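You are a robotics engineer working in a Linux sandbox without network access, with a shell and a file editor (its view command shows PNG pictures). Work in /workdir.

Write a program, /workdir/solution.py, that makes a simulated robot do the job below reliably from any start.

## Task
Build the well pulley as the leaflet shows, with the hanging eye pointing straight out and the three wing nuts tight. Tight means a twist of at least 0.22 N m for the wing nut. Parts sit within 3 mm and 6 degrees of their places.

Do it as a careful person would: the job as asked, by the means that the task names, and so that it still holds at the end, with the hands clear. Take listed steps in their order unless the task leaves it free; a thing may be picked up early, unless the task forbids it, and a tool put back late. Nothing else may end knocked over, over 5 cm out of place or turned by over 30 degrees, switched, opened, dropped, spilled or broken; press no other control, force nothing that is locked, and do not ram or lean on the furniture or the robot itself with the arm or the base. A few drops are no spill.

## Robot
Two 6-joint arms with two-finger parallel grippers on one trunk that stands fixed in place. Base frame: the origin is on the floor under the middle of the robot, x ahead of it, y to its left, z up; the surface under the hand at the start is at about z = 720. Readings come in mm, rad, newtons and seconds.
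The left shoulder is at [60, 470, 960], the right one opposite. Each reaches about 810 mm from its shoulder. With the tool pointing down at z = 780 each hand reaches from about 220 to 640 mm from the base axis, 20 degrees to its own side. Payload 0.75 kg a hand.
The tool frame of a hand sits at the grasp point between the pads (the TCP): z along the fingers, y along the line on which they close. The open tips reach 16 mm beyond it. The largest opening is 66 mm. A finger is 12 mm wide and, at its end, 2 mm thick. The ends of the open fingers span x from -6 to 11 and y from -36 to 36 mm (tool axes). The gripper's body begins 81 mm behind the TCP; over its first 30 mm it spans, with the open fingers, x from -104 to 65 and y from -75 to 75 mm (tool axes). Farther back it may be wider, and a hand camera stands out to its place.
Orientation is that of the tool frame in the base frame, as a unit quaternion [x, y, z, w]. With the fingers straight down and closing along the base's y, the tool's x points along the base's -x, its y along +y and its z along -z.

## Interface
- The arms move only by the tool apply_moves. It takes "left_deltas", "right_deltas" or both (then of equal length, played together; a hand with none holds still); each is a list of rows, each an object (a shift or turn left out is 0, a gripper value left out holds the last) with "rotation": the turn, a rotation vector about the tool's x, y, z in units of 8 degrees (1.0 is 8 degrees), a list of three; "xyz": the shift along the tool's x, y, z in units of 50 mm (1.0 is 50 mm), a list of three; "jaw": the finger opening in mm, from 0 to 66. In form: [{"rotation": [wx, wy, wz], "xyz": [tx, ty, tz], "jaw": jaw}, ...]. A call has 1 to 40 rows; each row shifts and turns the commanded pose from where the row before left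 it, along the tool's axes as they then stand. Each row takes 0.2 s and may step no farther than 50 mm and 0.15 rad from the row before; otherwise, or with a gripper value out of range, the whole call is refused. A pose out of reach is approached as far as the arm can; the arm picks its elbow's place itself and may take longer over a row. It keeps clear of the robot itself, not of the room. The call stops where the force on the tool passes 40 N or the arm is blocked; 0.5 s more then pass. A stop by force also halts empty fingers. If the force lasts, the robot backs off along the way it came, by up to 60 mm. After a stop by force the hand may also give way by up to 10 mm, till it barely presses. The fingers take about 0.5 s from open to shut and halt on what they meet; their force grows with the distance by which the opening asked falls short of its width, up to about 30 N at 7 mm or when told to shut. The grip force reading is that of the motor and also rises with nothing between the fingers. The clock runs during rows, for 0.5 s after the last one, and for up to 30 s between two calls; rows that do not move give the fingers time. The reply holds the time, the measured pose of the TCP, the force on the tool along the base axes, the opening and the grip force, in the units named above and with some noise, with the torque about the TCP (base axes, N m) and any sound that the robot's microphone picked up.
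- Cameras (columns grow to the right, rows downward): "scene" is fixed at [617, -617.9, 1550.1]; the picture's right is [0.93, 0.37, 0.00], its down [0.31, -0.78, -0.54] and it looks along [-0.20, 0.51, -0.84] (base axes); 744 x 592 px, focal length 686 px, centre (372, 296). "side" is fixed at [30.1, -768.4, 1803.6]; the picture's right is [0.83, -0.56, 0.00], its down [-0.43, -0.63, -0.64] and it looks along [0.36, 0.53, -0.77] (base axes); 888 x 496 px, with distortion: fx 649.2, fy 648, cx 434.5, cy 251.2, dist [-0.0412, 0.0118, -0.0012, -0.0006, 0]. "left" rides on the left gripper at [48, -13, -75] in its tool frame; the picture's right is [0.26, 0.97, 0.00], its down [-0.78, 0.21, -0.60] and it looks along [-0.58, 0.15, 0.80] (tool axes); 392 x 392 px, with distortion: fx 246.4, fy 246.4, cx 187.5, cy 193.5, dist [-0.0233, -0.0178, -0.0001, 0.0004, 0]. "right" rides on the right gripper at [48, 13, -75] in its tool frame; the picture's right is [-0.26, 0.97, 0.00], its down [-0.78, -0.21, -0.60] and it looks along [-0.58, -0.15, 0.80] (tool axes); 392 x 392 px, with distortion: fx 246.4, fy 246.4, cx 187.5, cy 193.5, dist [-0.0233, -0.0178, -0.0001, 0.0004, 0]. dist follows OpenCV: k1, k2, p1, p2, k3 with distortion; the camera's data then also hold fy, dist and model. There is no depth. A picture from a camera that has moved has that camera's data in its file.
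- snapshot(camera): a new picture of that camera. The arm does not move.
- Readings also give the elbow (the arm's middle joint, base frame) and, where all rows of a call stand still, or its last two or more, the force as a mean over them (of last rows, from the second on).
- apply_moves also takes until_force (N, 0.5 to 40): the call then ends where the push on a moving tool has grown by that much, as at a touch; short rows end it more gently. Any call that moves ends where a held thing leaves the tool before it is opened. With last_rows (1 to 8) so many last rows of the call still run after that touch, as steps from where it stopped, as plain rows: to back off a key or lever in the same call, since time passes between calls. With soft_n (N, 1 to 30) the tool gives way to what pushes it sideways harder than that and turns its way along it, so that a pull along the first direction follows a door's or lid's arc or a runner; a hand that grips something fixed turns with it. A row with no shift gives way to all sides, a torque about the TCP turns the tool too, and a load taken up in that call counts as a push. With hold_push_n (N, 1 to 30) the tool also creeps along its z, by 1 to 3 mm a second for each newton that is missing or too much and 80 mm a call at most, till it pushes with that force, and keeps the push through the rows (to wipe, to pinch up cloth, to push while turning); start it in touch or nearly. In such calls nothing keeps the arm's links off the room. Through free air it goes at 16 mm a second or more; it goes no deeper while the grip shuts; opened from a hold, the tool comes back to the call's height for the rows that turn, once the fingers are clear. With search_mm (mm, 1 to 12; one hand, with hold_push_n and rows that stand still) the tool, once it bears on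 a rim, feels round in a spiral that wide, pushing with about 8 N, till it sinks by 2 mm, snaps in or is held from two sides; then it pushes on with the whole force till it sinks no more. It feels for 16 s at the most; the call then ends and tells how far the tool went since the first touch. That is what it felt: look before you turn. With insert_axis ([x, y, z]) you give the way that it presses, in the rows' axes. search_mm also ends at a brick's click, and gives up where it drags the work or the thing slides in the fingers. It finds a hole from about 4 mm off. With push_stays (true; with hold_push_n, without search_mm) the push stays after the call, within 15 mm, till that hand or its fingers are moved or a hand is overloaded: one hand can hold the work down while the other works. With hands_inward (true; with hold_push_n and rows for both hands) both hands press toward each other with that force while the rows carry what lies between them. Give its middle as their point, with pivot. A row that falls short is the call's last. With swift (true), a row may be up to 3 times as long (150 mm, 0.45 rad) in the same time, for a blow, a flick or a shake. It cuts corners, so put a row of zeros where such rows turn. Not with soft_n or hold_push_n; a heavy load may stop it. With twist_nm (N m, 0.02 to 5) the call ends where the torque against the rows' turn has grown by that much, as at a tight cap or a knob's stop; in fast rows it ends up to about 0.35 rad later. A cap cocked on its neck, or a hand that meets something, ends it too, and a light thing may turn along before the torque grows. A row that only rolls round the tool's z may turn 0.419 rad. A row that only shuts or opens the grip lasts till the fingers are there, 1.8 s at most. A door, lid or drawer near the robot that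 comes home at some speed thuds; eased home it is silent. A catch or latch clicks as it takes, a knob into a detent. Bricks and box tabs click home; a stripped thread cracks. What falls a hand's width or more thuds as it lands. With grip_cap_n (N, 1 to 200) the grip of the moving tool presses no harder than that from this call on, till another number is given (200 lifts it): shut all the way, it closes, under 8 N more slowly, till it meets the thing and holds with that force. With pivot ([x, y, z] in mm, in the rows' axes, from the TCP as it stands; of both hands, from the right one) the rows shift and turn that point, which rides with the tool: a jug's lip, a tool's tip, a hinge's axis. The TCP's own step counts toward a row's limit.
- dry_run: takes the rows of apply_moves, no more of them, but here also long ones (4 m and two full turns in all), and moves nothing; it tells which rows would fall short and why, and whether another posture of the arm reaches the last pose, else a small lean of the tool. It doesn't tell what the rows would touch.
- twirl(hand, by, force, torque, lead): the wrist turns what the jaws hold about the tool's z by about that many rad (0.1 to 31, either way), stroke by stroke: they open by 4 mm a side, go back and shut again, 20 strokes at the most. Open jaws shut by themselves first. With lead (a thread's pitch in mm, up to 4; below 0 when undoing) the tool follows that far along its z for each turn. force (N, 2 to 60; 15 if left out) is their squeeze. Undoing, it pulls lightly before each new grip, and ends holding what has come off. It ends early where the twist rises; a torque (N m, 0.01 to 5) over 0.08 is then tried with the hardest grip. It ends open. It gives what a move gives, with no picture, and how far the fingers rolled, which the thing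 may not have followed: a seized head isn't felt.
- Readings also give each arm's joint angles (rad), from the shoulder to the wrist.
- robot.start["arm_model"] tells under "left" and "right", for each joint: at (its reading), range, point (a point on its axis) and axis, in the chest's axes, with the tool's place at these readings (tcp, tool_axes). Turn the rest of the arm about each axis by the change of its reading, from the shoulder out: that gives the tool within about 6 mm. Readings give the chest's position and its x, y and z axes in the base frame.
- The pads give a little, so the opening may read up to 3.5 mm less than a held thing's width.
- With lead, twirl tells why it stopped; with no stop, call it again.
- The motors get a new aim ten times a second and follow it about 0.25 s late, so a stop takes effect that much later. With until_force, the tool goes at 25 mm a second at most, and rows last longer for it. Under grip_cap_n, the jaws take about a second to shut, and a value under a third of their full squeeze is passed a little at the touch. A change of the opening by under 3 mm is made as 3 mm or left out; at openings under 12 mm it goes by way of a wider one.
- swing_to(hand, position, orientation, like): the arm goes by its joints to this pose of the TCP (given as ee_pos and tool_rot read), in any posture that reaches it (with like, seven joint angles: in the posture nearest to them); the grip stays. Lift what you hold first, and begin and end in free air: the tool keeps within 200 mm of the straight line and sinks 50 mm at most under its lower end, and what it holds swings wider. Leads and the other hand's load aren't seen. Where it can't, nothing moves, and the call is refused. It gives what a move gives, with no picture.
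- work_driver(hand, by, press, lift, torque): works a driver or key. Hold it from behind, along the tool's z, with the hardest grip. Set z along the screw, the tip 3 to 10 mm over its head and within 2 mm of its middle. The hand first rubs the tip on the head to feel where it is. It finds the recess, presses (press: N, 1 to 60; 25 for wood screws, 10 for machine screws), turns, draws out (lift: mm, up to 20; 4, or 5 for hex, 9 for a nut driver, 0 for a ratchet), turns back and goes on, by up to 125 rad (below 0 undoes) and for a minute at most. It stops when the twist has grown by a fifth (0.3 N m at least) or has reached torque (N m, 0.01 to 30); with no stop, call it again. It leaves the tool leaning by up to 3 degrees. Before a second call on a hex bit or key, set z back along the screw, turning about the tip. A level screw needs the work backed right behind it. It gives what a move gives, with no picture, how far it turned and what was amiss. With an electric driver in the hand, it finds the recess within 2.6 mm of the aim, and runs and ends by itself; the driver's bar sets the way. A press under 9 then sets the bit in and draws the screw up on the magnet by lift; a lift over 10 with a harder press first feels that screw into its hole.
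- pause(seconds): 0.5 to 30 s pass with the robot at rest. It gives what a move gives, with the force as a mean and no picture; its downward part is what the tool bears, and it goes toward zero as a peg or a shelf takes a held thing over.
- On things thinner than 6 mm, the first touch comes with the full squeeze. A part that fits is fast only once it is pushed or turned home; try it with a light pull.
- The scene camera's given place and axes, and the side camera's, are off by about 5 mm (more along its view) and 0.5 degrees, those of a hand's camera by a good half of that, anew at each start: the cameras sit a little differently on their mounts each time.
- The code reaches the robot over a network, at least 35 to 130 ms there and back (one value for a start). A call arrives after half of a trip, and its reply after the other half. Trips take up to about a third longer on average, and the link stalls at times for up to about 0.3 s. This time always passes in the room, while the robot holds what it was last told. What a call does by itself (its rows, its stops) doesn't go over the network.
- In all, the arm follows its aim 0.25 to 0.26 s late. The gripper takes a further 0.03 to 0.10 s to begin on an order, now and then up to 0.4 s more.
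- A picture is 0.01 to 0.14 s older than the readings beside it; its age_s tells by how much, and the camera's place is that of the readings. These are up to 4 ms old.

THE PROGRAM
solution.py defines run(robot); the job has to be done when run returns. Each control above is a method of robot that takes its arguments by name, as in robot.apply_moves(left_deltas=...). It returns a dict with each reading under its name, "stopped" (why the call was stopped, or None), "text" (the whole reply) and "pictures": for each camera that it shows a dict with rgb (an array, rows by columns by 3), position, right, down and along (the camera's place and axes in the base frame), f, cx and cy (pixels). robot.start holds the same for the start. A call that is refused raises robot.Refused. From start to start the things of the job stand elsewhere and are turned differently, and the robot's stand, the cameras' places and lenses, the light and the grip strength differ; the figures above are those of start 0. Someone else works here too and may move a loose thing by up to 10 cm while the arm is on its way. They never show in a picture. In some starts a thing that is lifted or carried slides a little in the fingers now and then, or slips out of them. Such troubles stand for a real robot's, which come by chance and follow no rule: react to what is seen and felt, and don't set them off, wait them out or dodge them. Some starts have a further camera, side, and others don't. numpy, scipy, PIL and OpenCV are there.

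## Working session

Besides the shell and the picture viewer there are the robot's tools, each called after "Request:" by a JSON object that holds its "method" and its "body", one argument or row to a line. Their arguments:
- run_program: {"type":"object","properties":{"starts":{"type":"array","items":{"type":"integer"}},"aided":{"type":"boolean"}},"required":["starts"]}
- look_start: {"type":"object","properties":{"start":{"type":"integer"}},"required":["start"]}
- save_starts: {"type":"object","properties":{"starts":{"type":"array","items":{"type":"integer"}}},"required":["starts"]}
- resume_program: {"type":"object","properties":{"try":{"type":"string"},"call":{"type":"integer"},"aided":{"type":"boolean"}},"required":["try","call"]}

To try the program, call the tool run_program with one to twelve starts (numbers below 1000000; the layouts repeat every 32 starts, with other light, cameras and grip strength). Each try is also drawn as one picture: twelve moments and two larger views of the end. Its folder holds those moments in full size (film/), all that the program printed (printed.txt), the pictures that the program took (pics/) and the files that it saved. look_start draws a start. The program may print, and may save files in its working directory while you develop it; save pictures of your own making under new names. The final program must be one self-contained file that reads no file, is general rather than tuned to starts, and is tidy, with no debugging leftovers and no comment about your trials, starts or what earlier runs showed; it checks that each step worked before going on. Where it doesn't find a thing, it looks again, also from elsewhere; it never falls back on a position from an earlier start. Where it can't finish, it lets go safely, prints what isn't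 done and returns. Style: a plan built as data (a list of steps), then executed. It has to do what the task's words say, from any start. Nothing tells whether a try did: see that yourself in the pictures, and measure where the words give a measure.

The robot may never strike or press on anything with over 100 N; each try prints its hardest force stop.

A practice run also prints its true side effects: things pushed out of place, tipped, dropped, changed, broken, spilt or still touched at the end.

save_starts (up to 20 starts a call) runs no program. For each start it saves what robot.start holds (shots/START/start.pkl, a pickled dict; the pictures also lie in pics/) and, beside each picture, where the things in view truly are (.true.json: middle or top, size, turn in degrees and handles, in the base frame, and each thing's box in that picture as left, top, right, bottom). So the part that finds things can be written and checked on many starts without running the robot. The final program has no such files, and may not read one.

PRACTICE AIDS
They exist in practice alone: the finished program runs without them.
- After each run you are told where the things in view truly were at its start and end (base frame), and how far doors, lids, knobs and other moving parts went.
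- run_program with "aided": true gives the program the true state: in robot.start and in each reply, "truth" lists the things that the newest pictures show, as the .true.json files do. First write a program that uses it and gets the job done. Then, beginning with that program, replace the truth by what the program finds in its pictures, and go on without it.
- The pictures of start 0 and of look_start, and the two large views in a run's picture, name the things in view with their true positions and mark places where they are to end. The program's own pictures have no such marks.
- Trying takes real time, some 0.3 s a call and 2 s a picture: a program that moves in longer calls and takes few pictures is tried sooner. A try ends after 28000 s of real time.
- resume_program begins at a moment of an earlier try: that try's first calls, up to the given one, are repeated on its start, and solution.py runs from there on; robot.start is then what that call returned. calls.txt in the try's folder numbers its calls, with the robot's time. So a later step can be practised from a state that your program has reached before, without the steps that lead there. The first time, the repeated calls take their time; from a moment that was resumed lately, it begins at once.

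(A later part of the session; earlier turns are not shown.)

```bash
cd /workdir; cat src/p8*.py; cat dev/q64.py
```

```text
# ------------------------------------------------------------------------------------------------------ handling

SLIDE = vec(3, 0.3, 3, 0.03, 0.25, 0.05)     # how far a held thing may have slid in the fingers
SHOVE = vec(1, 1, 0, 0, 0, 0.014)            # a small push of a thing over the table
ASTRAY = vec(2, 2, 2, 0.1, 0.1, 0.1)         # the doubt about a thing that has yet to be looked for


class Handler(Scout):
    """Takes things and sets them down."""

    def lower(self, hand, goal, point, step=2.0, slack=(0.25, 1.0, 0.8 * DEG)):
        """Lowers a point of the tool to its place at goal, till it is there, bears on something or goes astray.

        Returns how far above its place the point has stayed.
        """
        def height():
            return (hand.tool.out(point) - goal.out(point))[2]

        def stray():
            return vec(norm((hand.tool.out(point) - goal.out(point))[:2]), norm(rotvec(goal.R @ hand.tool.R.T)))

        forces, push, allowed = [], 0.0, stray() + (5, 6 * DEG)
        for _ in range(80):
            before = height()
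            if before < 0.6 or np.any(stray() > allowed):
                break
            wanted = min(step, before) + push
            self.follow(hand, [hand.correction(goal.shifted(Z * (before - wanted)), point, slack)], free=False)
            moved = before - height()
            if moved > 0.4 * min(step, before):
                forces.append(hand.force[2])
                if not push:
                    hand.learn(hand.sent, moved)
                push = 0.5 * push if moved < step else 0.0
            elif push > 12 or (push > 1 and hand.force[2] > max(np.median(forces or [4]), 2) + 4):
                break
            else:
                push += 1.6
        return height()

    def reach_for(self, hand, thing, tool, opening, depth, sink=0.0):
        """Brings the open fingers from above to a pose that tool() gives anew after each picture of a thing.

        Depth is how far the thing stands up between the fingers; they may sink a little more to meet the ground.
        """
        def above(height):
            goal = tool()
            return goal.shifted(unit(Z - goal.R[:, 1] * goal.R[2, 1]) * height)

        def watch():
            watched = thing.holder or thing
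            if self.refit([self.view(hand)], watched, np.outer((0, 2, 5), SHOVE)) < watched.least_support + 0.03:
                self.shunned.append(tool())
                raise Trouble(f"the {thing.kind} is not where it was seen")

        self.travel(hand, above(max(depth, 10) + 22), opening)
        watch()
        self.straight(hand, above(depth + 5), 8)
        watch()
        self.settle(hand, above(depth + 4), PAD, (0.8, 2), 3)
        if self.lower(hand, above(0), PAD, 3.0) > 3:
            self.shunned.append(tool())
            raise Trouble(f"the fingers met something on their way to the {thing.kind}")
        self.settle(hand, above(0), PAD, (0.9, 1.2), 3, free=False)
        if sink:
            self.lower(hand, above(-sink), PAD, 1.5)
        if hand.force[2] > 3:
            self.relax(hand)
        self.look(hand)

    def jostle(self, point):
        """Allows for the board at a point to have slid under the fingers, with what lies on it."""
        def over(board, place):
            return board.shape.distance(board.pose.into(vec(*place[:2], TABLE + 4)[None]))[0] < 15

        for board in (self.parts_board, self.wheel_board):
            if over(board, point):
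                self.tracker.doubt(board, 1.5 * SHOVE, [thing for thing in self.tracker.known() if thing.kind in LOOKS
                                                        and thing.holder is None and over(board, thing.pose.p)])

    def take(self, thing, plan, lift=45):
        hand, grip = plan.hand, plan.grip
        thing.pose = thing.origin = thing.pose @ plan.like

        def tool():
            return (thing.pose @ grip.tool).shifted(Z * plan.rise)

        depth = thing.pose.out(thing.shape.corners)[:, 2].max() - tool().out(Z * 16)[2]
        self.reach_for(hand, thing, tool, grip.openings[1], depth, min(plan.rise, 1.2))
        self.set_jaw(hand, 0)
        self.jostle(thing.pose.p)
        if abs(hand.width + 1 - grip.width) > 3.5:
            self.shunned.append(tool())
            width = hand.width
            self.set_jaw(hand, grip.openings[1])
            raise Trouble(f"the fingers shut to {width} mm on the {thing.kind}")
        held = hand.tool.inv() @ thing.pose
        middle = held.out(grip.tool.out(PAD))
        held = held.turned(swing(held.R @ grip.tool.R[:, 1], Y), middle).shifted(-Y * middle[1])
        self.tracker.put(thing, held, (0.7, 0.4, 0.7, 0.015, 0.04, 0.015), hand)
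        hand.gripped = hand.width
        hand.unsettle()
        self.rise(hand, lift)
        self.check_hold(hand, thing)

    def still_holds(self, hand):
        return hand.width > max(hand.gripped - 5, 2)

    def check_hold(self, hand, thing):
        """Looks at a held thing, which may have slid in the fingers or out of them."""
        if not self.still_holds(hand):
            raise Trouble(f"the {thing.kind} has slipped out of the fingers")
        self.tracker.doubt(thing, (0.3, 0.05, 0.3, 0.003, 0.015, 0.003))
        if thing is not self.base:
            self.tracker.doubt(self.base, 0.4 * SHOVE)
        view = self.view(hand)
        if self.refit([view], thing, np.outer((0, 1, 2.5), SLIDE), 0.8) < thing.least_support + 0.03:
            raise Trouble(f"the {thing.kind} has turned in the fingers")
        return view

    def held_grip(self, hand, thing):
        return Grip(thing.pose.inv(), hand.gripped + 1)

    def let_go(self, hand, thing):
        self.tracker.put(thing, self.where(thing), (1.5, 1.5, 1, 0.02, 0.02, 0.03))
        self.set_jaw(hand, min(hand.gripped + 1 + SPARE, 66))
        self.jostle(thing.pose.p)
        hand.unsettle()

    def set_down(self, hand, thing, goals, lift=40):
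        leave = plan_leaving(hand, self.room(), self.held_grip(hand, thing), goals)
        if leave is None:
            raise Trouble(f"the hand finds no place for the {thing.kind} as it holds it")

        def tool(height):
            return goals.poses[leave.index].shifted(Z * height) @ thing.pose.inv()

        self.travel(hand, tool(lift))
        self.check_hold(hand, thing)
        self.straight(hand, tool(8), 6)
        self.settle(hand, tool(7), thing.pose.out(thing.shape.centre), (2, 2), 2)
        self.lower(hand, tool(-2), thing.pose.out(thing.shape.centre))
        self.relax(hand)
        self.let_go(hand, thing)
        self.rise(hand, 45)

    def drag(self, strap, goals):
        """Drags the drilled strap by an end, to where a grip takes it on to some goals. False if there is no such way."""
        found = plan_drag(self.hands.values(), self.room(strap), strap, goals)
        if found:
            plan, shift = found
            try:
                self.take(strap, plan, 8)
                self.straight(plan.hand, plan.hand.tool.shifted(shift), 5, free=False)
            finally:
                self.give_up_holds()
        return found is not None

    def nudge(self, thing):
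        """Moves a thing that no grip can take toward free and level ground. The fingertips push it, or drag it by its top."""
        room, points, centre = self.room(thing), thing.pose.out(thing.shape.cloud), thing.pose.out(thing.shape.centre)
        about = np.array([way * r for way in SPINS.R[:, 0] for r in (0.5 * thing.shape.radius, thing.shape.radius + 10)])
        hand, top = self.nearer_hand(centre), points[np.argmax(points[:, 2] - 0.5 * norm((points - centre)[:, :2], axis=1))]
        strokes = [(np.inf, hand.tool, Z)]
        for way in SPINS.R[:, 0]:
            blocked = -min(room.gap(thing.shape, thing.pose.shifted(way * far + Z * 2), 0) for far in (8, 16, 24))
            cost = 2 * blocked + np.abs(room.height(centre + 25 * way + about) - points[:, 2].min()).mean() / 2
            starts = [(cost + 4, top, 25 * way - 2 * Z)]
            for aside in (0, -5, 5, -9, 9):
                line = centre + aside * cross(Z, way)
                met = points[np.abs((points - line) @ cross(Z, way)) < 5]
                behind = line - way * (((line - met) @ way).max(initial=0) + 9)
                behind[2] = room.height(behind + np.outer(range(-6, 44, 3), way)).max() + 1.5
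                if behind[2] < met[:, 2].max(initial=0) - 2:
                    starts.append((cost + abs(aside) / 6, behind, 36 * way))
            for R in OUTLOOKS[np.abs(OUTLOOKS[:, :, 1] @ way) < 0.3] if blocked < 2 else ():
                strokes += [(price, Pose(start - R @ TIP, R), shift) for price, start, shift in starts]
        costs, tools, shifts = zip(*strokes)
        costs = vec(*costs) + 2 * room.misgivings(stack(tools)) + np.max(
            [room.rough_costs(hand, stack(tools).shifted(np.array(shifts) * share), Grip(None, 4 - SPARE), 0) for share in (0, 1)], 0)
        reach = cheapest(costs, lambda index: (max(room.crowding(tools[index].shifted(shifts[index] * share + Z * 2), [4])
                                                   for share in (0, 0.5, 1)), 0), patience=200)
        if reach:
            touch, shift = thing.pose.inv() @ tools[reach.index], shifts[reach.index]
            self.shunned.append(tools[reach.index])
            self.reach_for(hand, thing, lambda: thing.pose @ touch, 4, 3 + top[2] - tools[reach.index].out(TIP)[2], 1.0)
            if shift[2] < 0:
                self.lower(hand, hand.tool.shifted(-Z * 5), PAD, 1.5)
            self.straight(hand, hand.tool.shifted(shift), 4, free=False)
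            self.jostle(centre)
            self.tracker.put(thing, thing.pose.shifted(20 * unit(shift * (1, 1, 0))), ASTRAY)
            self.rise(hand, 45)

    def nearer_hand(self, point):
        return min(self.hands.values(), key=lambda hand: norm(point - hand.shoulder))

    def plan(self, thing, goals, limit=12.0):
        return plan_transfer(self.hands.values(), self.room(thing), thing.kind, thing.pose, goals, limit)

    def spots_for(self, thing):
        """Some free places on the boards, on the mat unless the thing is as dark, and on the table in front of the mat."""
        radius, span = (42, 60) if thing.kind == "drilled strap" else (max(thing.shape.radius, 24), 0)
        grounds = [self.mat] * (not thing.dark) + [self.parts_board, self.wheel_board]
        grounds = [(ground.shape.solids[0].max(0), ground.pose) for ground in grounds]
        grounds.append(((115, 40, 0), self.mat.pose @ flat((0, -130 - span / 3, 0))))
        spots = free_spots(self.room(thing), grounds, radius, span)
        if thing is not self.base and len(spots):
            spots = spots[self.base.shape.distance(self.base.pose.into(spots)) > 55]
        return spots[::1 + len(spots) // 45]

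    def put_away(self, hand, thing):
        """Sets a held thing down on a free place or where it came from."""
        tilts = {0: 0, 88: 1.5, 117: 2} if thing.kind == "nut" else {0: 0, 90: 0} if thing.shape.radius < 30 else {0: 0}
        back = Goals(thing.origin @ likes(thing.kind), np.zeros(len(likes(thing.kind).p)), 6)
        free = goals_at(self.spots_for(thing), thing.kind, tilts)
        for goals in (back, free) if thing.kind == "drilled strap" else (free, back):
            if plan_leaving(hand, self.room(), self.held_grip(hand, thing), goals):
                return self.set_down(hand, thing, goals)
        place = thing.origin.out(thing.shape.centre) - self.where(thing).out(thing.shape.centre)
        goal = hand.tool.shifted(place)
        self.travel(hand, goal.shifted(Z * 45))
        self.lower(hand, goal, PAD, 3.0)
        self.let_go(hand, thing)

    def free(self, hand):
        """Brings a hand into free air, empty."""
        thing = self.held(hand)
        if thing and not self.still_holds(hand):
            self.lose(thing)
        if not self.held(hand) and hand.grip_force > 5:
            self.set_jaw(hand, min(hand.width + SPARE, 66))
        if hand.tool.p[2] < TABLE + 100 and self.held(hand) is not self.base:
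            self.rise(hand, max(TABLE + 110 - hand.tool.p[2], 30))
        if self.held(hand):
            self.put_away(hand, thing)

    def recover(self):
        """Frees both hands; one that helps waits till the other one is out of its way."""
        try:
            if self.helper:
                self.free(self.other(self.helper))
                self.park(self.other(self.helper))
        finally:
            self.helper = None
        for hand in self.hands.values():
            self.free(hand)

    def give_up_holds(self):
        """Lowers what the hands still hold on to whatever is under it, and lets it go."""
        for hand in self.hands.values():
            thing = self.held(hand)
            if thing:
                with suppress(Trouble):
                    self.lower(hand, hand.tool.shifted(Z * (TABLE - hand.tool.p[2])), PAD, 4.0)
                self.let_go(hand, thing)
                self.rise(hand, 45)
from q61 import *
from q54 import seat_it
def state401():
    d=rundir(35,401);rig=calibrated(35,401);T=rig.tracker
    T.put(rig.base,flat((495,-58,725),-90*DEG),(2,2,.1,.001,.001,.02))
    free=lambda k:next(t for t in rig.all(k) if t.pose is None)
    for seat in STACK[:-1]: seat_it(rig,free(seat.kind),seat)
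    return d,rig,rig.all('drilled strap')[0]
if __name__=='__main__':
    d,rig,strap=state401();T=rig.tracker
    rig.seated[WHEEL].pose=WHEEL.pose(yaw=-9*DEG)
    P=dict(pics(d));print(rig.leaflet.pose.p,rig.mat.pose.p,rig.mat.pose.yaw/DEG)
    for a,b in [(560,562),(567,573),(603,608),(621,623),(634,639),(660,666),(700,702),(706,708),(737,741),(767,769)]:
        views=[feed(rig,P[n]) for n in (a,b)]
        for v in views: rig.refit([v],rig.base,np.outer((.5,2,5),SHOVE),.55)
        s=rig.search(views,vec(450,-200),vec(700,150),1.5,strap).sightings('drilled strap',3,[5])[0]
        T.put(strap,s.pose,(1,1,.2,.002,.002,.02));T.update(views,[strap])
        p=rig.plan(strap,rig.seat_goals(TOP_STRAP),16)
        print(a,'%.2f'%s.merit,strap.pose.out(Z*2),'yaw %.0f'%(strap.pose.yaw/DEG),'plan',p and (p.hand.name,p.cost))
        last=strap.pose;strap.pose=None
    for x in (560,577,590):
      for y in range(-140,121,20):
        strap.pose=flat((x,y,725),90*DEG);room=rig.room(strap)
        best=[min(((r.cost,round(np.arcsin(-g.tool.R[2,0])/DEG)) for g in GRIPS['drilled strap'] for r in [plan_taking(h,room,g,strap.pose@likes('drilled strap'))] if r),default=None) for h in rig.hands.values()]
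        p=rig.plan(strap,rig.seat_goals(TOP_STRAP),22)
        print(x,y,[b and (round(float(b[0]),1),b[1]) for b in best],p and (p.hand.name,round(p.cost,1)))
```

```bash
cd /workdir; cat src/p9a*.py
```

```text
# ------------------------------------------------------------------------------------------------------ building

@dataclass(frozen=True)
class Seat:
    """Where a part belongs, in the studded strap's axes: along it, and over its foot."""
    kind: str
    along: float
    height: float

    def pose(self, height=None, yaw=0.0):
        return flat((self.along, 0, self.height if height is None else height), yaw)

    @property
    def reached(self):
        """The height to which the part slips by itself; a nut stops where its thread bears."""
        return STUD_TOP - 4 if self.kind == "nut" else self.height


LOW_WASHER, BUSH, WHEEL, HIGH_WASHER = Seat("washer", 0, 4), Seat("bush", 0, 8), Seat("wheel", 0, 8), Seat("washer", 0, 35)
SLEEVE, EYE, TOP_STRAP = Seat("sleeve", -PITCH, 4), Seat("eye", PITCH, 4), Seat("drilled strap", 0, 39)
NUTS = EYE_NUT, WHEEL_NUT, SLEEVE_NUT = [Seat("nut", along, 43) for along in (PITCH, 0, -PITCH)]
SLANTS = {"nut": (12, 24, 30), "bush": (8,), "sleeve": (8,)}     # degrees from which a part that can lie rights itself
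SEATED = vec(0.4, 0.4, 0.4, 0.01, 0.01, 0.03)     # the doubt about a part on a stud
HOPS = [level(2.4 * i) * radius for i, radius in enumerate((0, 0, 0.7, 0.7, 0.7, 1.3, 1.3, 1.3, 1.3, 2, 2, 2, 2))]


def stands(thing):
    return (thing.pose.axis[2] if thing.kind == "nut" else abs(thing.pose.axis[2])) > 0.8


class Stacker(Handler):
    """Puts the parts on the studs."""

    def __init__(self, robot):
        super().__init__(robot)
        self.seated = {}

    def stud(self, seat, height=STUD_TOP):
        return self.base.pose.out(seat.pose(height).p)

    # The studded strap

    def building_costs(self, poses):
        """How awkward it is to build with the studded strap at each of some poses; infinite where it has no room."""
        room = self.room(self.base)
        studs = np.array([seat.pose(STUD_TOP).p for seat in NUTS]) @ poses.R.transpose(0, 2, 1) + poses.p[:, None]
        left, right = (least_tilts(hand, studs) / DEG for hand in self.hands.values())
        pulley = np.vstack([self.base.shape.cloud[::5]] + [seat.pose().out(SHAPES[seat.kind].cloud[::5]) for seat in (WHEEL, EYE)])
        points = pulley @ poses.R.transpose(0, 2, 1) + poses.p[:, None]
        free = np.all([(points[..., 2] - room.height(points + level(a) * 8)).min(1) > -1.5 for a in np.arange(4) * np.pi / 2], 0)
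        # The pulley shifts as it is worked on, and what stands near the eye's ring would then catch it.
        about = np.array([(x, y, 0) for x in range(-40, 41, 4) for y in range(-40, 41, 4)])
        points = (EYE.pose().out(vec(EYE_REACH, 0, 12)) + about) @ poses.R.transpose(0, 2, 1) + poses.p[:, None]
        catching = ((room.height(points) > points[..., 2]) * (43 - norm(about, axis=1))).max(1).clip(0)
        turned = np.abs(np.arctan2(poses.R[:, 0, 0], -poses.R[:, 1, 0])) / DEG
        # The right hand brings the small parts; the left one has to bring the large ones to the middle.
        bringing = sum(weight * tilts + np.maximum(tilts - 30, 0) for weight, tilts in ((0.3, right.max(1)), (0.2, left[:, 1])))
        return np.where(free, np.minimum(left, right).max(1) + bringing + 0.1 * turned + (catching / 4) ** 2, np.inf)

    def lay_out(self):
        """Sees that the studded strap lies flat on the mat, where both hands reach its studs."""
        places = [flat((x, y, 5), turn * DEG) for x in range(-48, 49, 8) for y in range(-58, 11, 17) for turn in range(-18, 19, 6)]
        places = stack([place for place in places if np.all(np.abs(place.out(np.outer((-PITCH, PITCH), X))[:, :2]) < (125, 60))])
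        for _ in range(3):
            self.locate(self.base)
            poses = self.mat.pose @ places
            costs = self.building_costs(poses)
            if self.on_mat(self.base.pose) and self.building_costs(self.base.pose[None])[0] <= costs.min() + 8:
                return
            goals = Goals(poses, (costs - costs.min()) / 4, 1.5)
            plan = self.plan(self.base, goals)
            if plan is None:
                raise Trouble("no grip takes the studded strap to the mat")
            self.take(self.base, plan, 12)
            self.set_down(plan.hand, self.base, goals, 12)
        raise Trouble("the studded strap does not stay where it is laid")

    # Bringing a part to its stud

    def seat_goals(self, seat):
        spins = {"eye": SPINS[:1], "drilled strap": SPINS[::12]}.get(seat.kind, SPINS)
        fall = {"washer": 8, "bush": 32, "sleeve": 34, "nut": 0}.get(seat.kind, 3)
        poses = self.base.pose @ seat.pose(seat.reached) @ spins
        return Goals(poses, np.zeros(len(spins.p)), fall)

    def rearrange(self, thing, seat, lying):
        """Moves a part to a free place from which it is easier to fit, upright if one grip can do that well.

        False if no grip moves it.
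        """
        hands, spots = self.hands.values(), self.spots_for(thing)
        # A part that is let go at a slant rights itself.
        slants = {0: 0} | {sign * tilt: tilt / 20 for tilt in SLANTS.get(thing.kind, ()) for sign in (1, -1)}
        upright = goals_at(spots, thing.kind, slants)
        if thing.kind in LARGE:
            upright.costs += onward_costs(hands, self.room(thing), thing.kind, upright.poses, self.seat_goals(seat))
        else:
            upright.costs += 2 * np.min([least_tilts(hand, upright.poses.p) ** 2 + (least_tilts(hand, self.stud(seat)) / 0.7) ** 4
                                         for hand in hands], 0)
        goals, plan = upright, self.plan(thing, upright, 16.0)
        if lying and (plan is None or plan.cost > 5):
            turned = goals_at(spots, thing.kind, {117: 2.0, 88: 2.5} if thing.kind == "nut" else {90: 2.0})
            turned.costs += onward_costs(hands, self.room(thing), thing.kind, turned.poses, upright)
            better = self.plan(thing, turned, plan.cost if plan else 22.0)
            goals, plan = (turned, better) if better else (goals, plan)
        if plan:
            self.take(thing, plan)
            self.set_down(plan.hand, thing, goals)
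        return plan is not None

    def choose(self, seat):
        """The loose part to fit next. One that is close to the pulley may be in the way, and comes first."""
        def rank(thing):
            place, tilt, near = (thing.lost_at, np.pi, 90) if thing.pose is None else (thing.pose.p, thing.pose.tilt, 45)
            in_the_way = self.base.shape.distance(self.base.pose.into(place[None]))[0] < near
            return thing.tries + (-2.5 if in_the_way else tilt / 4)

        thing = min((thing for thing in self.all(seat.kind) if thing.holder is None), key=rank)
        thing.tries += 1
        return thing

    def fetch(self, thing, seat):
        """Takes a loose part so that it can go on to its stud; returns the hand."""
        for moves in range(4):
            lying = thing.kind in SLANTS and not stands(thing)
            plan = self.plan(thing, self.seat_goals(seat), 2.5 + moves if lying else 7 + 5 * moves)
            if plan or moves == 3 or not self.rearrange(thing, seat, lying):
                break
            self.locate(thing)
        plan = plan or self.plan(thing, self.seat_goals(seat), 16.0)
        if plan is None:
            if not (seat is TOP_STRAP and self.drag(thing, self.seat_goals(seat))):
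                self.nudge(thing)
            raise Trouble(f"no grip takes the {thing.kind} to its stud")
        self.take(thing, plan)
        return plan.hand

    def put_on(self, hand, thing, seat):
        """Lowers a held part over its stud, and lets it go at its seat or as near to it as the hand can come."""
        leave = plan_leaving(hand, self.room(), self.held_grip(hand, thing), self.seat_goals(seat))
        if leave is None:
            raise Trouble(f"the hand cannot bring the {thing.kind} to its stud as it holds it")

        def tool(height):
            goal = self.seat_goals(seat).poses[leave.index]
            return Pose(self.stud(seat, height), goal.R) @ thing.pose.inv()

        def within_means(goal):
            """Refuses a pose to which a part that has swivelled in the fingers would drive the hand."""
            if norm(rotvec(goal.R @ planned.R.T)) > 6 * DEG and np.isinf(
                    pose_costs(hand, goal[None])[0] + self.room().crowding(goal, [hand.width])):
                raise Trouble(f"the {thing.kind} has swivelled too far in the fingers")
            return goal

        def foot():
            return self.base.pose.into(self.where(thing).p) - X * seat.along

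        def watch():
            view = self.check_hold(hand, thing)
            if self.support(self.base) < 0.33 and self.refit([view], self.base, np.outer((2, 5), SHOVE)) < 0.4:
                raise Trouble("the studded strap is not where it was seen")

        def enter(gate, hops):
            for aside in hops:
                watch()
                self.settle(hand, within_means(tool(gate + 2.5)).shifted(aside), thing.pose.p, (0.55, 1.2), 7)
                short = self.lower(hand, tool(gate - 6).shifted(aside), thing.pose.p, 2.5, slack)
                watch()
                if foot()[2] < gate - 2.4 and norm(foot()[:2]) < 4:
                    return True
                if short > 3 and seat is not TOP_STRAP and norm(foot()[:2]) < 4:
                    self.tracker.touch(thing, self.base, self.joints(), gate - 0.2)
                self.rise(hand, 3.5 + max(gate + 2.5 - foot()[2], 2))
            return False

        def slide(height):
            """Lowers the part along the stud, which guides it; the hand turns no more."""
            self.lower(hand, hand.tool.shifted(self.stud(seat, height) - self.where(thing).p), thing.pose.p, 3.5, slack)

        planned, slack = tool(STUD_TOP + 22), (0.25, 1.0, (0.3 if seat is TOP_STRAP else 0.8) * DEG)
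        self.travel(hand, planned)
        watch()
        self.straight(hand, within_means(tool(STUD_TOP + 8)), 6)
        if not enter(STUD_TOP, HOPS):
            raise Trouble(f"the {thing.kind} does not go on to its stud")
        if seat is WHEEL:
            slide(HIGH_WASHER.height + 5)
            enter(HIGH_WASHER.height, HOPS[1:5])
        # A part that has swivelled in the fingers would jam on the stud, but slides down once it is let go.
        if seat.kind != "nut" and (self.where(thing).tilt < 7 * DEG or thing.shape.radius > 30):
            slide(seat.height + leave.rise)
        height = foot()[2]
        if seat is TOP_STRAP:
            self.shake(hand)
        self.let_go(hand, thing)
        self.expect_on(thing, seat)
        self.rise(hand, STUD_TOP + 28 - height)

    def shake(self, hand):
        """Shakes the drilled strap between loose fingers, so that it drops off the shoulders under the threads."""
        star = np.repeat([sign * level(angle)[:2] for angle in vec(0, 90, 45, 135) * DEG for sign in (1, -1)] + [(0, 0)], 3, 0)
        self.relax(hand, 0)
        self.set_jaw(hand, 48)
        self.send(hand, hand.rows_for([hand.aim + vec(0.65 * u, 0, 0, 0, 1.5 * v, 0) * DEG for u, v in star]))
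        self.tracker.doubt(self.base, 2 * SHOVE)

    def expect_on(self, thing, seat):
        self.tracker.put(thing, seat.pose(seat.reached, (self.base.pose.inv() @ self.where(thing)).yaw), SEATED, self.base)
        self.seated[seat] = thing

    # Checking and correcting what is on the studs

    def look_again(self):
        """Makes sure where the studded strap is, with what is on it."""
        if self.base.pose is not None:
            views = self.look_at([self.base.pose.p + Z * 25] * 2, 210, self.base)
            if self.refit(views, self.base, np.outer((2, 6, 12), SHOVE), 0.7) > 0.5:
                return
        if WHEEL in self.seated:
            self.find_by_wheel()
        elif self.mat.pose is not None:
            self.locate(self.base)

    def find_by_wheel(self):
        """Finds the studded strap under the wheel, and how it is turned about that."""
        last = self.base.pose
        views = self.look_over(last.p, self.base)
        wheel = self.search(views, last.p - 130, last.p + 130, 1.5, self.base).sightings("wheel", 3, [5 + WHEEL.height])[0]
        place = np.r_[wheel.pose.out(SHAPES["wheel"].centre)[:2], last.p[2]]
        scenes = [(view, [(SHAPES["wheel"], wheel.pose)]) for view in views]
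        pose = max((flat(place, last.yaw + turn * DEG) for turn in range(-70, 71, 2)),
                   key=lambda each: edge_share(scenes, self.base.shape, each))
        self.tracker.put(self.base, pose, (1, 1, 1, 0.01, 0.01, 0.02), seen_by=views[-1])
        if self.refit(views[-2:], self.base, np.outer((1, 4), SHOVE), 0.7) < 0.5:
            self.base.pose = last
            raise Trouble("the pulley is nowhere to be seen")

    def measure(self, seat, hand=None):
        """Finds how high on its stud a part is and how it is turned, in a picture from a hand or in two new ones.

        False if the pictures do not show it there.
        """
        def evidence(height, yaw):
            return edge_share(scenes, thing.shape, self.base.pose @ seat.pose(height, yaw))

        thing = self.seated[seat]
        self.tracker.doubt(self.base, 1.5 * SHOVE)
        point = self.where(thing).out(thing.shape.centre)
        views = [self.look(hand, self.others(thing))] if hand else self.look_at([point] * 2, 130 + thing.shape.radius, thing)
        covered = TOP_STRAP in self.seated and seat.height < TOP_STRAP.height
        views = [view.lit() if covered and thing.dark else view for view in views]
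        scenes = [(view, self.tracker.hiders(view, thing)) for view in views]
        height = expected = float(np.clip(thing.pose.p[2], seat.height, seat.reached))
        heights = [seat.height] if covered else [expected, *np.arange(seat.height, STUD_TOP + 1.5)]
        yaw, turns = thing.pose.yaw, {"eye": range(-90, 91, 2), "wheel": range(-45, 45, 4), "nut": range(-90, 90, 5)}.get(seat.kind)
        for _ in range(2 if turns else 1):
            yaw += DEG * max(turns or [0], key=lambda turn: evidence(height, yaw + turn * DEG) * (1 + 0.2 / (1 + (turn / 12) ** 2)))
            height = max(heights, key=lambda each: evidence(each, yaw) * (1.25 if each == expected else 1))
        before, fits = self.tracker.state(), []
        for turn in (0, -1.5, 1.5, -3, 3) if seat is EYE else (0,):
            self.tracker.restore(before)
            self.tracker.put(thing, seat.pose(height, yaw + turn * DEG), SEATED, self.base)
            self.tracker.update(views, [thing])
            fits.append((thing.support, self.tracker.state()))
        self.tracker.restore(max(fits, key=lambda fit: fit[0])[1])
        return thing.support > 0.36

    def see(self, seat):
        """The part on a seat, measured anew."""
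        if not self.measure(seat):
            raise Trouble(f"the {seat.kind} is not seen on its stud")
        return self.seated[seat]

    def press_home(self, seat):
        """Presses a part down its stud with the fingertips."""
        thing, hand = self.seated[seat], self.nearer_hand(self.stud(seat))
        length = thing.shape.corners[:, 2].max()
        top = max(thing.pose.p[2] + length, STUD_TOP) + 12
        tool = upright_tool(hand, self.stud(seat, top), self.base.pose.yaw, TIP, 0)
        self.travel(hand, tool, 22 if seat is WHEEL else 11)
        self.look(hand)
        for aside in HOPS[1:5]:
            goal = Pose(self.stud(seat, seat.height + length - 1) + aside - tool.R @ TIP, tool.R)
            if self.lower(hand, goal, Z * 16, 3.0) < 2.5:
                break
        self.rise(hand, top + 15 - seat.height - length)

    def foot_on_stud(self, thing, seat):
        """The height of the foot of a part that has been found on its stud; None if it is elsewhere."""
        half = thing.shape.corners[:, 2].max() / 2
        x, y, z = self.base.pose.into(thing.pose.out(Z * half))
        return z - half if stands(thing) and np.hypot(x - seat.along, y) < 3 and z - half < STUD_TOP - 2 else None

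    def bring(self, thing, seat):
        """Takes a part to its stud and lets it go there; returns the hand."""
        hand = self.fetch(thing, seat)
        try:
            self.put_on(hand, thing, seat)
        except Trouble:
            # A part that has slipped right over its stud is first looked for there.
            if not self.still_holds(hand) and norm((self.where(thing).p - self.stud(seat))[:2]) < 5:
                self.tracker.put(thing, self.base.pose @ seat.pose(seat.reached), ASTRAY)
            raise
        return hand

    def fit(self, seat):
        """Puts a part on its stud, and sees that it has gone down to its seat."""
        hand, highest = None, seat.reached + 2.2
        if seat not in self.seated:
            thing = self.choose(seat)
            self.locate(thing)
            foot = self.foot_on_stud(thing, seat)
            if foot is None:
                hand = self.bring(thing, seat)
            else:
                self.expect_on(thing, seat)
                if foot < highest:
                    return
        thing = self.seated[seat]
        if hand and self.measure(seat, hand) and thing.pose.p[2] < highest:
            return
        for _ in range(3):
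            if not self.measure(seat):
                break
            if thing.pose.p[2] < highest:
                return
            self.press_home(seat)
        del self.seated[seat]
        self.tracker.put(thing, self.where(thing), ASTRAY)
        raise Trouble(f"the {thing.kind} is not seen on its seat")

    def bed_strap(self):
        """Sees that both ends of the drilled strap have come right down, and shakes it again till they have."""
        strap = self.seated[TOP_STRAP]
        for shakes in range(4):
            views = self.look_at([self.stud(TOP_STRAP, 40)] * 2, 180, strap)
            self.tracker.doubt(strap, (0.7, 0.7, 1.5, 0.01, 0.012, 0.01))
            self.tracker.update(views)
            if strap.pose.out(np.outer((-PITCH, PITCH), X))[:, 2].max() < TOP_STRAP.height + 1.5 + 0.25 * shakes:
                return
            hand = self.nearer_hand(self.stud(TOP_STRAP))
            self.reach_for(hand, strap, lambda: upright_tool(hand, self.stud(TOP_STRAP, 42), self.base.pose.yaw, PAD, 0), 60, 20)
            self.shake(hand)
            self.set_jaw(hand, 60)
            self.rise(hand, 45)
        raise Trouble("the drilled strap stays on the shoulders of the studs")

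    def aim_eye(self):
        """Turns the eye straight out, by closing the fingers on its ring where that should be."""
        askew, yaw = [], None
        for pinches in range(12):
            eye = self.see(EYE)
            askew.append(abs(eye.pose.yaw) / DEG)
            if askew[-1] < min(1.5 + 0.5 * pinches, 4):
                return
            if pinches > 1 and askew[-1] > max(askew[-3] - 1.5, 4):
                raise Trouble("the eye does not turn on its stud")
            miss = np.clip(0.7 * (eye.pose.yaw - yaw), -3 * DEG, 3 * DEG) if pinches else 0
            yaw = eye.pose.yaw - np.clip(eye.pose.yaw + miss, -9 * DEG, 9 * DEG)
            hand = self.nearer_hand(self.stud(EYE))

            def tool():
                ring = self.base.pose @ EYE.pose(yaw=yaw)
                return upright_tool(hand, ring.out(vec(EYE_REACH, 0, 17.5)), ring.yaw, PAD, 0)

            self.reach_for(hand, eye, tool, 66, 30)
            self.set_jaw(hand, 41)
            self.set_jaw(hand, 60)
            self.rise(hand, 50)
            eye.pose = EYE.pose(eye.pose.p[2], yaw)
        raise Trouble("the eye does not stay straight")
```

```bash
cd /workdir; cat src/p9b*.py src/p9c*.py; diff tmp/solution_035.py <(cat src/p*.py) | head -250
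```

```text
# ----------------------------------------------------------------------------------------------------- screwing

THREAD = 1.25 / (2 * np.pi)     # mm for each rad
STROKE_END, LAG = 1.95, 0.78    # the wrist's roll at the end of a stroke, and how far the wings then trail the fingers
SPANNER, CLEAR = 23, 54         # openings at which the fingers drive the wings, and pass round them
# Twists in N m as they are read, friction included. The middle nut comes last and takes some of the load off the
# end nuts, so these are done up much harder than the 0.22 N m asked for.
MIDDLE_TWIST, END_TWIST = 0.39, 1.15


class Builder(Stacker):
    """Runs the wing nuts down and tightens them."""

    def roll(self, hand, to, jaw, pace=0.4, **options):
        """Sets the fingers and rolls the wrist alone. False if the roll is stopped."""
        rows, aim = [{"jaw": float(jaw)}], hand.aim
        for angle in np.linspace(aim[5], to, int(abs(to - aim[5]) / pace) + 2)[1:]:
            rows += hand.rows_for([np.r_[aim[:5], angle]])
        hand.way[5] = np.sign(to - aim[5])
        try:
            self.send(hand, rows[:40], **options)
        except Trouble:
            return False
        return True

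    def watch_nut(self, hand, seat, moved=1.0):
        nut = self.seated[seat]
        self.tracker.doubt(nut, (0.05, 0.05, 0.1, 0.001, 0.001, 0.15))
        if self.refit([self.view(hand)], self.base, np.outer(vec(0.5, 2, 6) * moved, SHOVE), 0.55) < 0.33:
            raise Trouble("the pulley is not where it was seen")

    def run_down(self, seat):
        """Drives a nut round with the fingers beside its wings, half a turn a stroke, till it meets the strap."""
        hand, nut, point, stops = self.nearer_hand(self.stud(seat)), self.seated[seat], Z * 12, 0

        def tool(yaw, roll):
            return upright_tool(hand, self.stud(seat, np.clip(nut.pose.p[2] + 14, 58, 64)), yaw, point, roll)

        self.reach_for(hand, nut, lambda: tool(self.where(nut).yaw, -1.2), CLEAR, 18)
        for _ in range(22):
            # The joints would creep on toward aims that still lead them.
            if hand.way[:3].any():
                self.relax(hand, 0)
            near = nut.pose.p[2] < seat.height + 1.7
            wings = hand.q[5] - wrap(self.where(nut).yaw - hand.tool.yaw, np.pi)
            free = self.roll(hand, STROKE_END, SPANNER, 0.12 if near else 0.4, twist_nm=0.1)
            stops = 0 if free else stops + 1
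            turned = max(hand.q[5] - LAG - wings, 0)
            nut.pose = nut.pose.turned(rot(-Z * turned)).shifted(-Z * THREAD * turned)
            spare = self.base.pose.into(hand.tool.out(Z * 16))[2] - CLEAR / 2 * np.sin(hand.tool.tilt) - seat.height
            if spare < 2:
                self.rise(hand, 3.5 - spare)
                self.relax(hand, 0)
            self.roll(hand, STROKE_END - np.pi - LAG if free else hand.q[5] - LAG, CLEAR)
            self.watch_nut(hand, seat, 1 if free else 6)
            if stops and nut.pose.p[2] < seat.height + 2 * min(stops, 2):
                return self.rise(hand, 25)
            if stops == 3:
                break
            self.settle(hand, tool(hand.tool.yaw if free else self.where(nut).yaw, hand.q[5] if free else -1.2), point, (1.3, 2), 3)
        raise Trouble("the nut does not run down")

    def slacken(self, seat):
        """Drives a nut back with the fingers beside its wings, by one stroke."""
        hand, nut = self.nearer_hand(self.stud(seat)), self.seated[seat]
        self.see(seat)
        self.reach_for(hand, nut, lambda: upright_tool(hand, self.stud(seat, 58), self.where(nut).yaw, Z * 12, 1.2), 32, 18)
        self.relax(hand, 0)
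        wings = hand.q[5]
        self.roll(hand, -STROKE_END, SPANNER, 0.12)
        turned = max(wings - LAG - hand.q[5], 0)
        nut.pose = nut.pose.turned(rot(Z * turned)).shifted(Z * THREAD * turned)
        self.roll(hand, hand.q[5] + LAG, 32)
        self.rise(hand, 30)
        self.watch_nut(hand, seat, 6)

    def keep_eye_straight(self):
        """Sees that the eye still points straight out. Where the nuts clamp it askew, they are slackened to turn it."""
        for rounds in range(4):
            if abs(self.see(EYE).pose.yaw) < (3 + 0.5 * rounds) * DEG:
                return
            for seat in NUTS:
                self.slacken(seat)
            self.aim_eye()
            for seat in NUTS:
                self.see(seat)
                self.run_down(seat)
        raise Trouble("the eye turns as the nuts are run down")

    def hand_for(self, seat):
        """The hand on the side of the pulley where a stud is; the nearer one for the middle."""
        return self.nearer_hand(self.base.pose.out(X * seat.along * 5))

    def steady(self, hand):
        """Grips the drilled strap by the end that is nearer to a hand, which leans well away from the other studs."""
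        if self.helper is hand:
            return
        self.recover()
        room, outward = self.room(), np.pi * (self.base.pose.into(hand.shoulder)[0] < 0)

        def tool(lean):
            end, R = self.base.pose @ flat(Z * 41, outward), hand_axes(self.base.pose.yaw + outward, -lean)
            return Pose(end.out(X * 82) - R @ PAD, R)

        lean = min(np.arange(29, 51, 3) * DEG, key=lambda each: hand.strain(tool(each)) + room.crowding(tool(each), [60]) - 8 * each)
        self.reach_for(hand, self.base, lambda: tool(lean), 62, 25)
        self.set_jaw(hand, 0)
        if abs(hand.width - 43.7) > 3.5:
            raise Trouble(f"the fingers shut to {hand.width} mm on the drilled strap")
        self.relax(hand, 0)
        self.tracker.doubt(self.base, 1.5 * SHOVE)
        self.helper = hand

    def on_hub(self, hand, seat, roll):
        """The pose in which a hand grips the hub of a nut, close behind the wings, with its wrist near a roll."""
        halfway = upright_tool(hand, self.stud(seat, seat.height + 8.3), self.where(self.seated[seat]).yaw - 0.65, PAD, roll)
        return halfway.turned(rot(Z * 0.35), self.stud(seat))

    def stroke(self, hand, seat, start):
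        """How far a hand can turn from a pose about a stud, till it is out of reach or close to the other hand."""
        room = self.room()
        for turn in np.arange(0, 3, 0.1):
            tool = start.turned(rot(-Z * turn), self.stud(seat))
            if not hand.reaches(hand.solve(tool)) or room.gap(BODY, tool) < 12:
                break
        return turn - 0.1

    def wrench(self, hand, seat, roll, tight):
        """Grips a nut by its hub and turns against the wings, till it takes a twist or the stroke ends. Returns the twist."""
        def taken():
            """The readings are noisy, so one alone counts for less than the mean of two."""
            return max(np.mean(twists[-2:]), twists[-1] - 0.08)

        nut, twists, turn = self.seated[seat], [0.0], 0.0
        self.reach_for(hand, nut, lambda: self.on_hub(hand, seat, roll), 27, 17)
        # A hand that leans meets the strap with its lower finger, and goes deeper once the fingers are closer.
        if abs(hand.tool.R[2, 1]) > 0.17:
            self.set_jaw(hand, 18)
            self.lower(hand, hand.tool.shifted(-Z * 5), PAD, 1.5)
            self.relax(hand)
        self.set_jaw(hand, 0)
        if not 12 < hand.width < 22:
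            raise Trouble(f"the fingers shut to {hand.width} mm on the nut's hub")
        self.relax(hand, 0)
        start, stroke = hand.tool, self.stroke(hand, seat, hand.tool)
        while turn < stroke and taken() < tight:
            turn = min(turn + np.clip(0.3 * (tight - twists[-1]), 0.025, 0.14 if twists[-1] < 0.3 else 0.09), stroke)
            self.follow(hand, [hand.solve(start.turned(rot(-Z * turn), self.stud(seat)))], rest=2, free=False)
            twists.append(-hand.torque @ hand.tool.axis)
        nut.pose = nut.pose.turned(rot(-Z * max(turn - twists[-1] / 2, 0)))
        self.relax(hand, 0)
        self.set_jaw(hand, 30)
        self.rise(hand, 40)
        self.watch_nut(hand, seat, 2)
        self.measure(seat, hand)
        return taken()

    def tighten(self, seat):
        """Turns a nut till it is tight, while the other hand holds the pulley. Either hand may turn the middle nut."""
        hand, tight = self.hand_for(seat), MIDDLE_TWIST if seat is WHEEL_NUT else END_TWIST
        self.recover()
        self.see(seat)
        for strokes in range(8):
            self.steady(self.other(hand))
            start = max((self.on_hub(hand, seat, roll) for roll in (-1.6, 1.6)), key=lambda each: self.stroke(hand, seat, each))
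            if seat is WHEEL_NUT and self.stroke(hand, seat, start) < 0.65 - 0.05 * strokes:
                hand = self.other(hand)
                continue
            twist = self.wrench(hand, seat, hand.solve(start)[5], tight)
            if twist >= tight:
                print(f"The nut has taken a twist of {twist:.2f} N m.")
                return
        raise Trouble("the nut does not come tight")

    def check_pulley(self):
        """Looks at the whole pulley and measures each part against its seat."""
        self.recover()
        for seat in NUTS:
            self.seated[seat].pose = seat.pose(yaw=self.seated[seat].pose.yaw)
            self.see(seat)
        for seat, thing in self.seated.items():
            turned = max(thing.pose.tilt, abs(thing.pose.yaw) * (seat is EYE))
            if norm(thing.pose.p - seat.pose().p) > 3 or turned > 6 * DEG:
                raise Trouble(f"the {seat.kind} is {norm(thing.pose.p - seat.pose().p):.1f} mm and {turned / DEG:.0f} degrees off")

    def withdraw(self):
        self.recover()
        for hand in self.hands.values():
            self.park(hand)


# ------------------------------------------------------------------------------------------------------ the plan

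@dataclass(frozen=True)
class Step:
    """One step of the job: its aim, and the builder's methods that reach and check it, with their arguments."""
    aim: str
    methods: tuple
    arguments: tuple = ()

    def do(self, builder):
        for method in self.methods:
            getattr(builder, method)(*self.arguments)


PLAN = [
    Step("find the kit", ("survey",)),
    Step("lay the studded strap on the mat", ("lay_out",)),
    Step("put a washer on the middle stud", ("fit",), (LOW_WASHER,)),
    Step("put the bush on the middle stud", ("fit",), (BUSH,)),
    Step("put the wheel on the bush", ("fit",), (WHEEL,)),
    Step("put the second washer on the middle stud", ("fit",), (HIGH_WASHER,)),
    Step("put the sleeve on one end stud", ("fit",), (SLEEVE,)),
    Step("put the eye on the other end stud", ("fit",), (EYE,)),
    Step("put the drilled strap on the studs", ("fit",), (TOP_STRAP,)),
    Step("bring the drilled strap right down", ("bed_strap",)),
    Step("point the eye straight out", ("aim_eye",)),
    Step("run a wing nut down over the eye", ("fit", "run_down"), (EYE_NUT,)),
    Step("run a wing nut down over the wheel", ("fit", "run_down"), (WHEEL_NUT,)),
    Step("run a wing nut down over the sleeve", ("fit", "run_down"), (SLEEVE_NUT,)),
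    Step("see that the eye still points straight out", ("keep_eye_straight",)),
    Step("tighten the nut over the eye", ("tighten",), (EYE_NUT,)),
    Step("tighten the nut over the sleeve", ("tighten",), (SLEEVE_NUT,)),
    Step("take up the slack under the middle nut", ("see", "run_down"), (WHEEL_NUT,)),
    Step("tighten the nut over the wheel", ("tighten",), (WHEEL_NUT,)),
    Step("check the pulley", ("check_pulley",)),
]
TRIES = 9


def succeeds(*actions):
    """Runs some actions; says what went wrong, if anything did."""
    try:
        for action in actions:
            action()
    except Exception as trouble:
        print(f"  {trouble}")
        return False
    return True


def carry_out(step, builder):
    for attempt in range(TRIES):
        if succeeds(*[builder.look_again] * (attempt > 0), lambda: step.do(builder)):
            return True
        if not any(succeeds(builder.recover) for _ in range(3)):
            succeeds(builder.give_up_holds)
    return False


def run(robot):
    builder = Builder(robot)
    left = list(PLAN)
    while left and carry_out(left[0], builder):
        print(f"Done: {left.pop(0).aim}.")
    any(succeeds(builder.withdraw) for _ in range(3))
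    if left:
        print("Not done: " + "; ".join(step.aim for step in left) + ".")
13a14
> from itertools import product
1238a1240,1242
> # These do not carry the drilled strap, but they drag it.
> END_GRIPS = [Grip(grip.tool.shifted(X * along), grip.width, 0.0, 4.0)
>              for grip in grips_at("drilled strap", 2.5, 44, 42, (90,)) for along in (-78, -45, 45, 78)]
1363a1368,1402
> def drag_shifts(hands, room, strap, goals):
>     """The free ways by which the drilled strap slides to a place from which one grip takes it to some goals, with their costs."""
>     least_gap = room.gap(strap.shape, strap.pose.shifted(Z * 8), 1) - 1
>     for way in (level(strap.pose.yaw + turn * DEG) for turn in range(0, 360, 15)):
>         for far in range(15, 200, 15):
>             if room.gap(strap.shape, strap.pose.shifted(way * far + Z * 8), 1) <= least_gap:
>                 break
>             end = flat(strap.pose.p * (1, 1, 0) + way * far, strap.pose.yaw)
>             end = end.shifted(Z * room.height(end.out(strap.shape.cloud)).max())
>             onward = far % 45 == 0 and plan_transfer(hands, room, strap.kind, end, goals, 16.0)
>             if onward:
>                 yield way * far, onward.cost / 3 + far / 80
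> 
> 
> def plan_drag(hands, room, strap, goals):
>     """The best grip by an end of the drilled strap and the shift to drag it by, or None. Pulling it lengthwise is best."""
>     def judge(index):
>         return max(room.crowding(tool.shifted(shifts[index] * share + Z * 8), grip.openings) for share in np.linspace(0, 1, 9)), 0
> 
>     ways, alike, best, limit = list(drag_shifts(hands, room, strap, goals)), likes(strap.kind), None, np.inf
>     if not ways:
>         return None
>     shifts, onward = map(np.array, zip(*ways))
>     for hand, grip in product(hands, END_GRIPS):
>         take = plan_taking(hand, room, grip, strap.pose @ alike, limit - onward.min())
>         if take:
>             tool = (strap.pose @ alike[take.index] @ grip.tool).shifted(Z * take.rise)
>             sideways = 1 - unit(shifts) @ unit(tool.out(PAD) - strap.pose.p)
>             leave = room.rough_costs(hand, stack([tool.shifted(shift) for shift in shifts]), grip, 8)
>             reach = cheapest(take.cost + 3 * sideways + leave + onward, judge, limit)
>             if reach:
>                 best, limit = (Transfer(reach.cost, hand, alike[take.index], grip, take.rise), shifts[reach.index]), reach.cost
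>     return best
> 
> 
2185a2225,2236
>     def drag(self, strap, goals):
>         """Drags the drilled strap by an end, to where a grip takes it on to some goals. False if there is no such way."""
>         found = plan_drag(self.hands.values(), self.room(strap), strap, goals)
>         if found:
>             plan, shift = found
>             try:
>                 self.take(strap, plan, 8)
>                 self.straight(plan.hand, plan.hand.tool.shifted(shift), 5, free=False)
>             finally:
>                 self.give_up_holds()
>         return found is not None
> 
2417c2468,2469
<             self.nudge(thing)
---
>             if not (seat is TOP_STRAP and self.drag(thing, self.seat_goals(seat))):
>                 self.nudge(thing)
2533a2586,2587
>         covered = TOP_STRAP in self.seated and seat.height < TOP_STRAP.height
>         views = [view.lit() if covered and thing.dark else view for view in views]
2536d2589
<         covered = TOP_STRAP in self.seated and seat.height < TOP_STRAP.height
2542,2543c2595,2601
<         self.tracker.put(thing, seat.pose(height, yaw), SEATED, self.base)
<         self.tracker.update(views, [thing])
---
>         before, fits = self.tracker.state(), []
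>         for turn in (0, -1.5, 1.5, -3, 3) if seat is EYE else (0,):
>             self.tracker.restore(before)
>             self.tracker.put(thing, seat.pose(height, yaw + turn * DEG), SEATED, self.base)
>             self.tracker.update(views, [thing])
>             fits.append((thing.support, self.tracker.state()))
>         self.tracker.restore(max(fits, key=lambda fit: fit[0])[1])
2628c2686
<         askew = []
---
>         askew, yaw = [], None
2636c2694,2695
<             yaw = eye.pose.yaw - np.clip(eye.pose.yaw, -9 * DEG, 9 * DEG)
---
>             miss = np.clip(0.7 * (eye.pose.yaw - yaw), -3 * DEG, 3 * DEG) if pinches else 0
>             yaw = eye.pose.yaw - np.clip(eye.pose.yaw + miss, -9 * DEG, 9 * DEG)
2785a2845,2849
>         # A hand that leans meets the strap with its lower finger, and goes deeper once the fingers are closer.
>         if abs(hand.tool.R[2, 1]) > 0.17:
>             self.set_jaw(hand, 18)
>             self.lower(hand, hand.tool.shifted(-Z * 5), PAD, 1.5)
>             self.relax(hand)
2868a2933
>     Step("take up the slack under the middle nut", ("see", "run_down"), (WHEEL_NUT,)),
```

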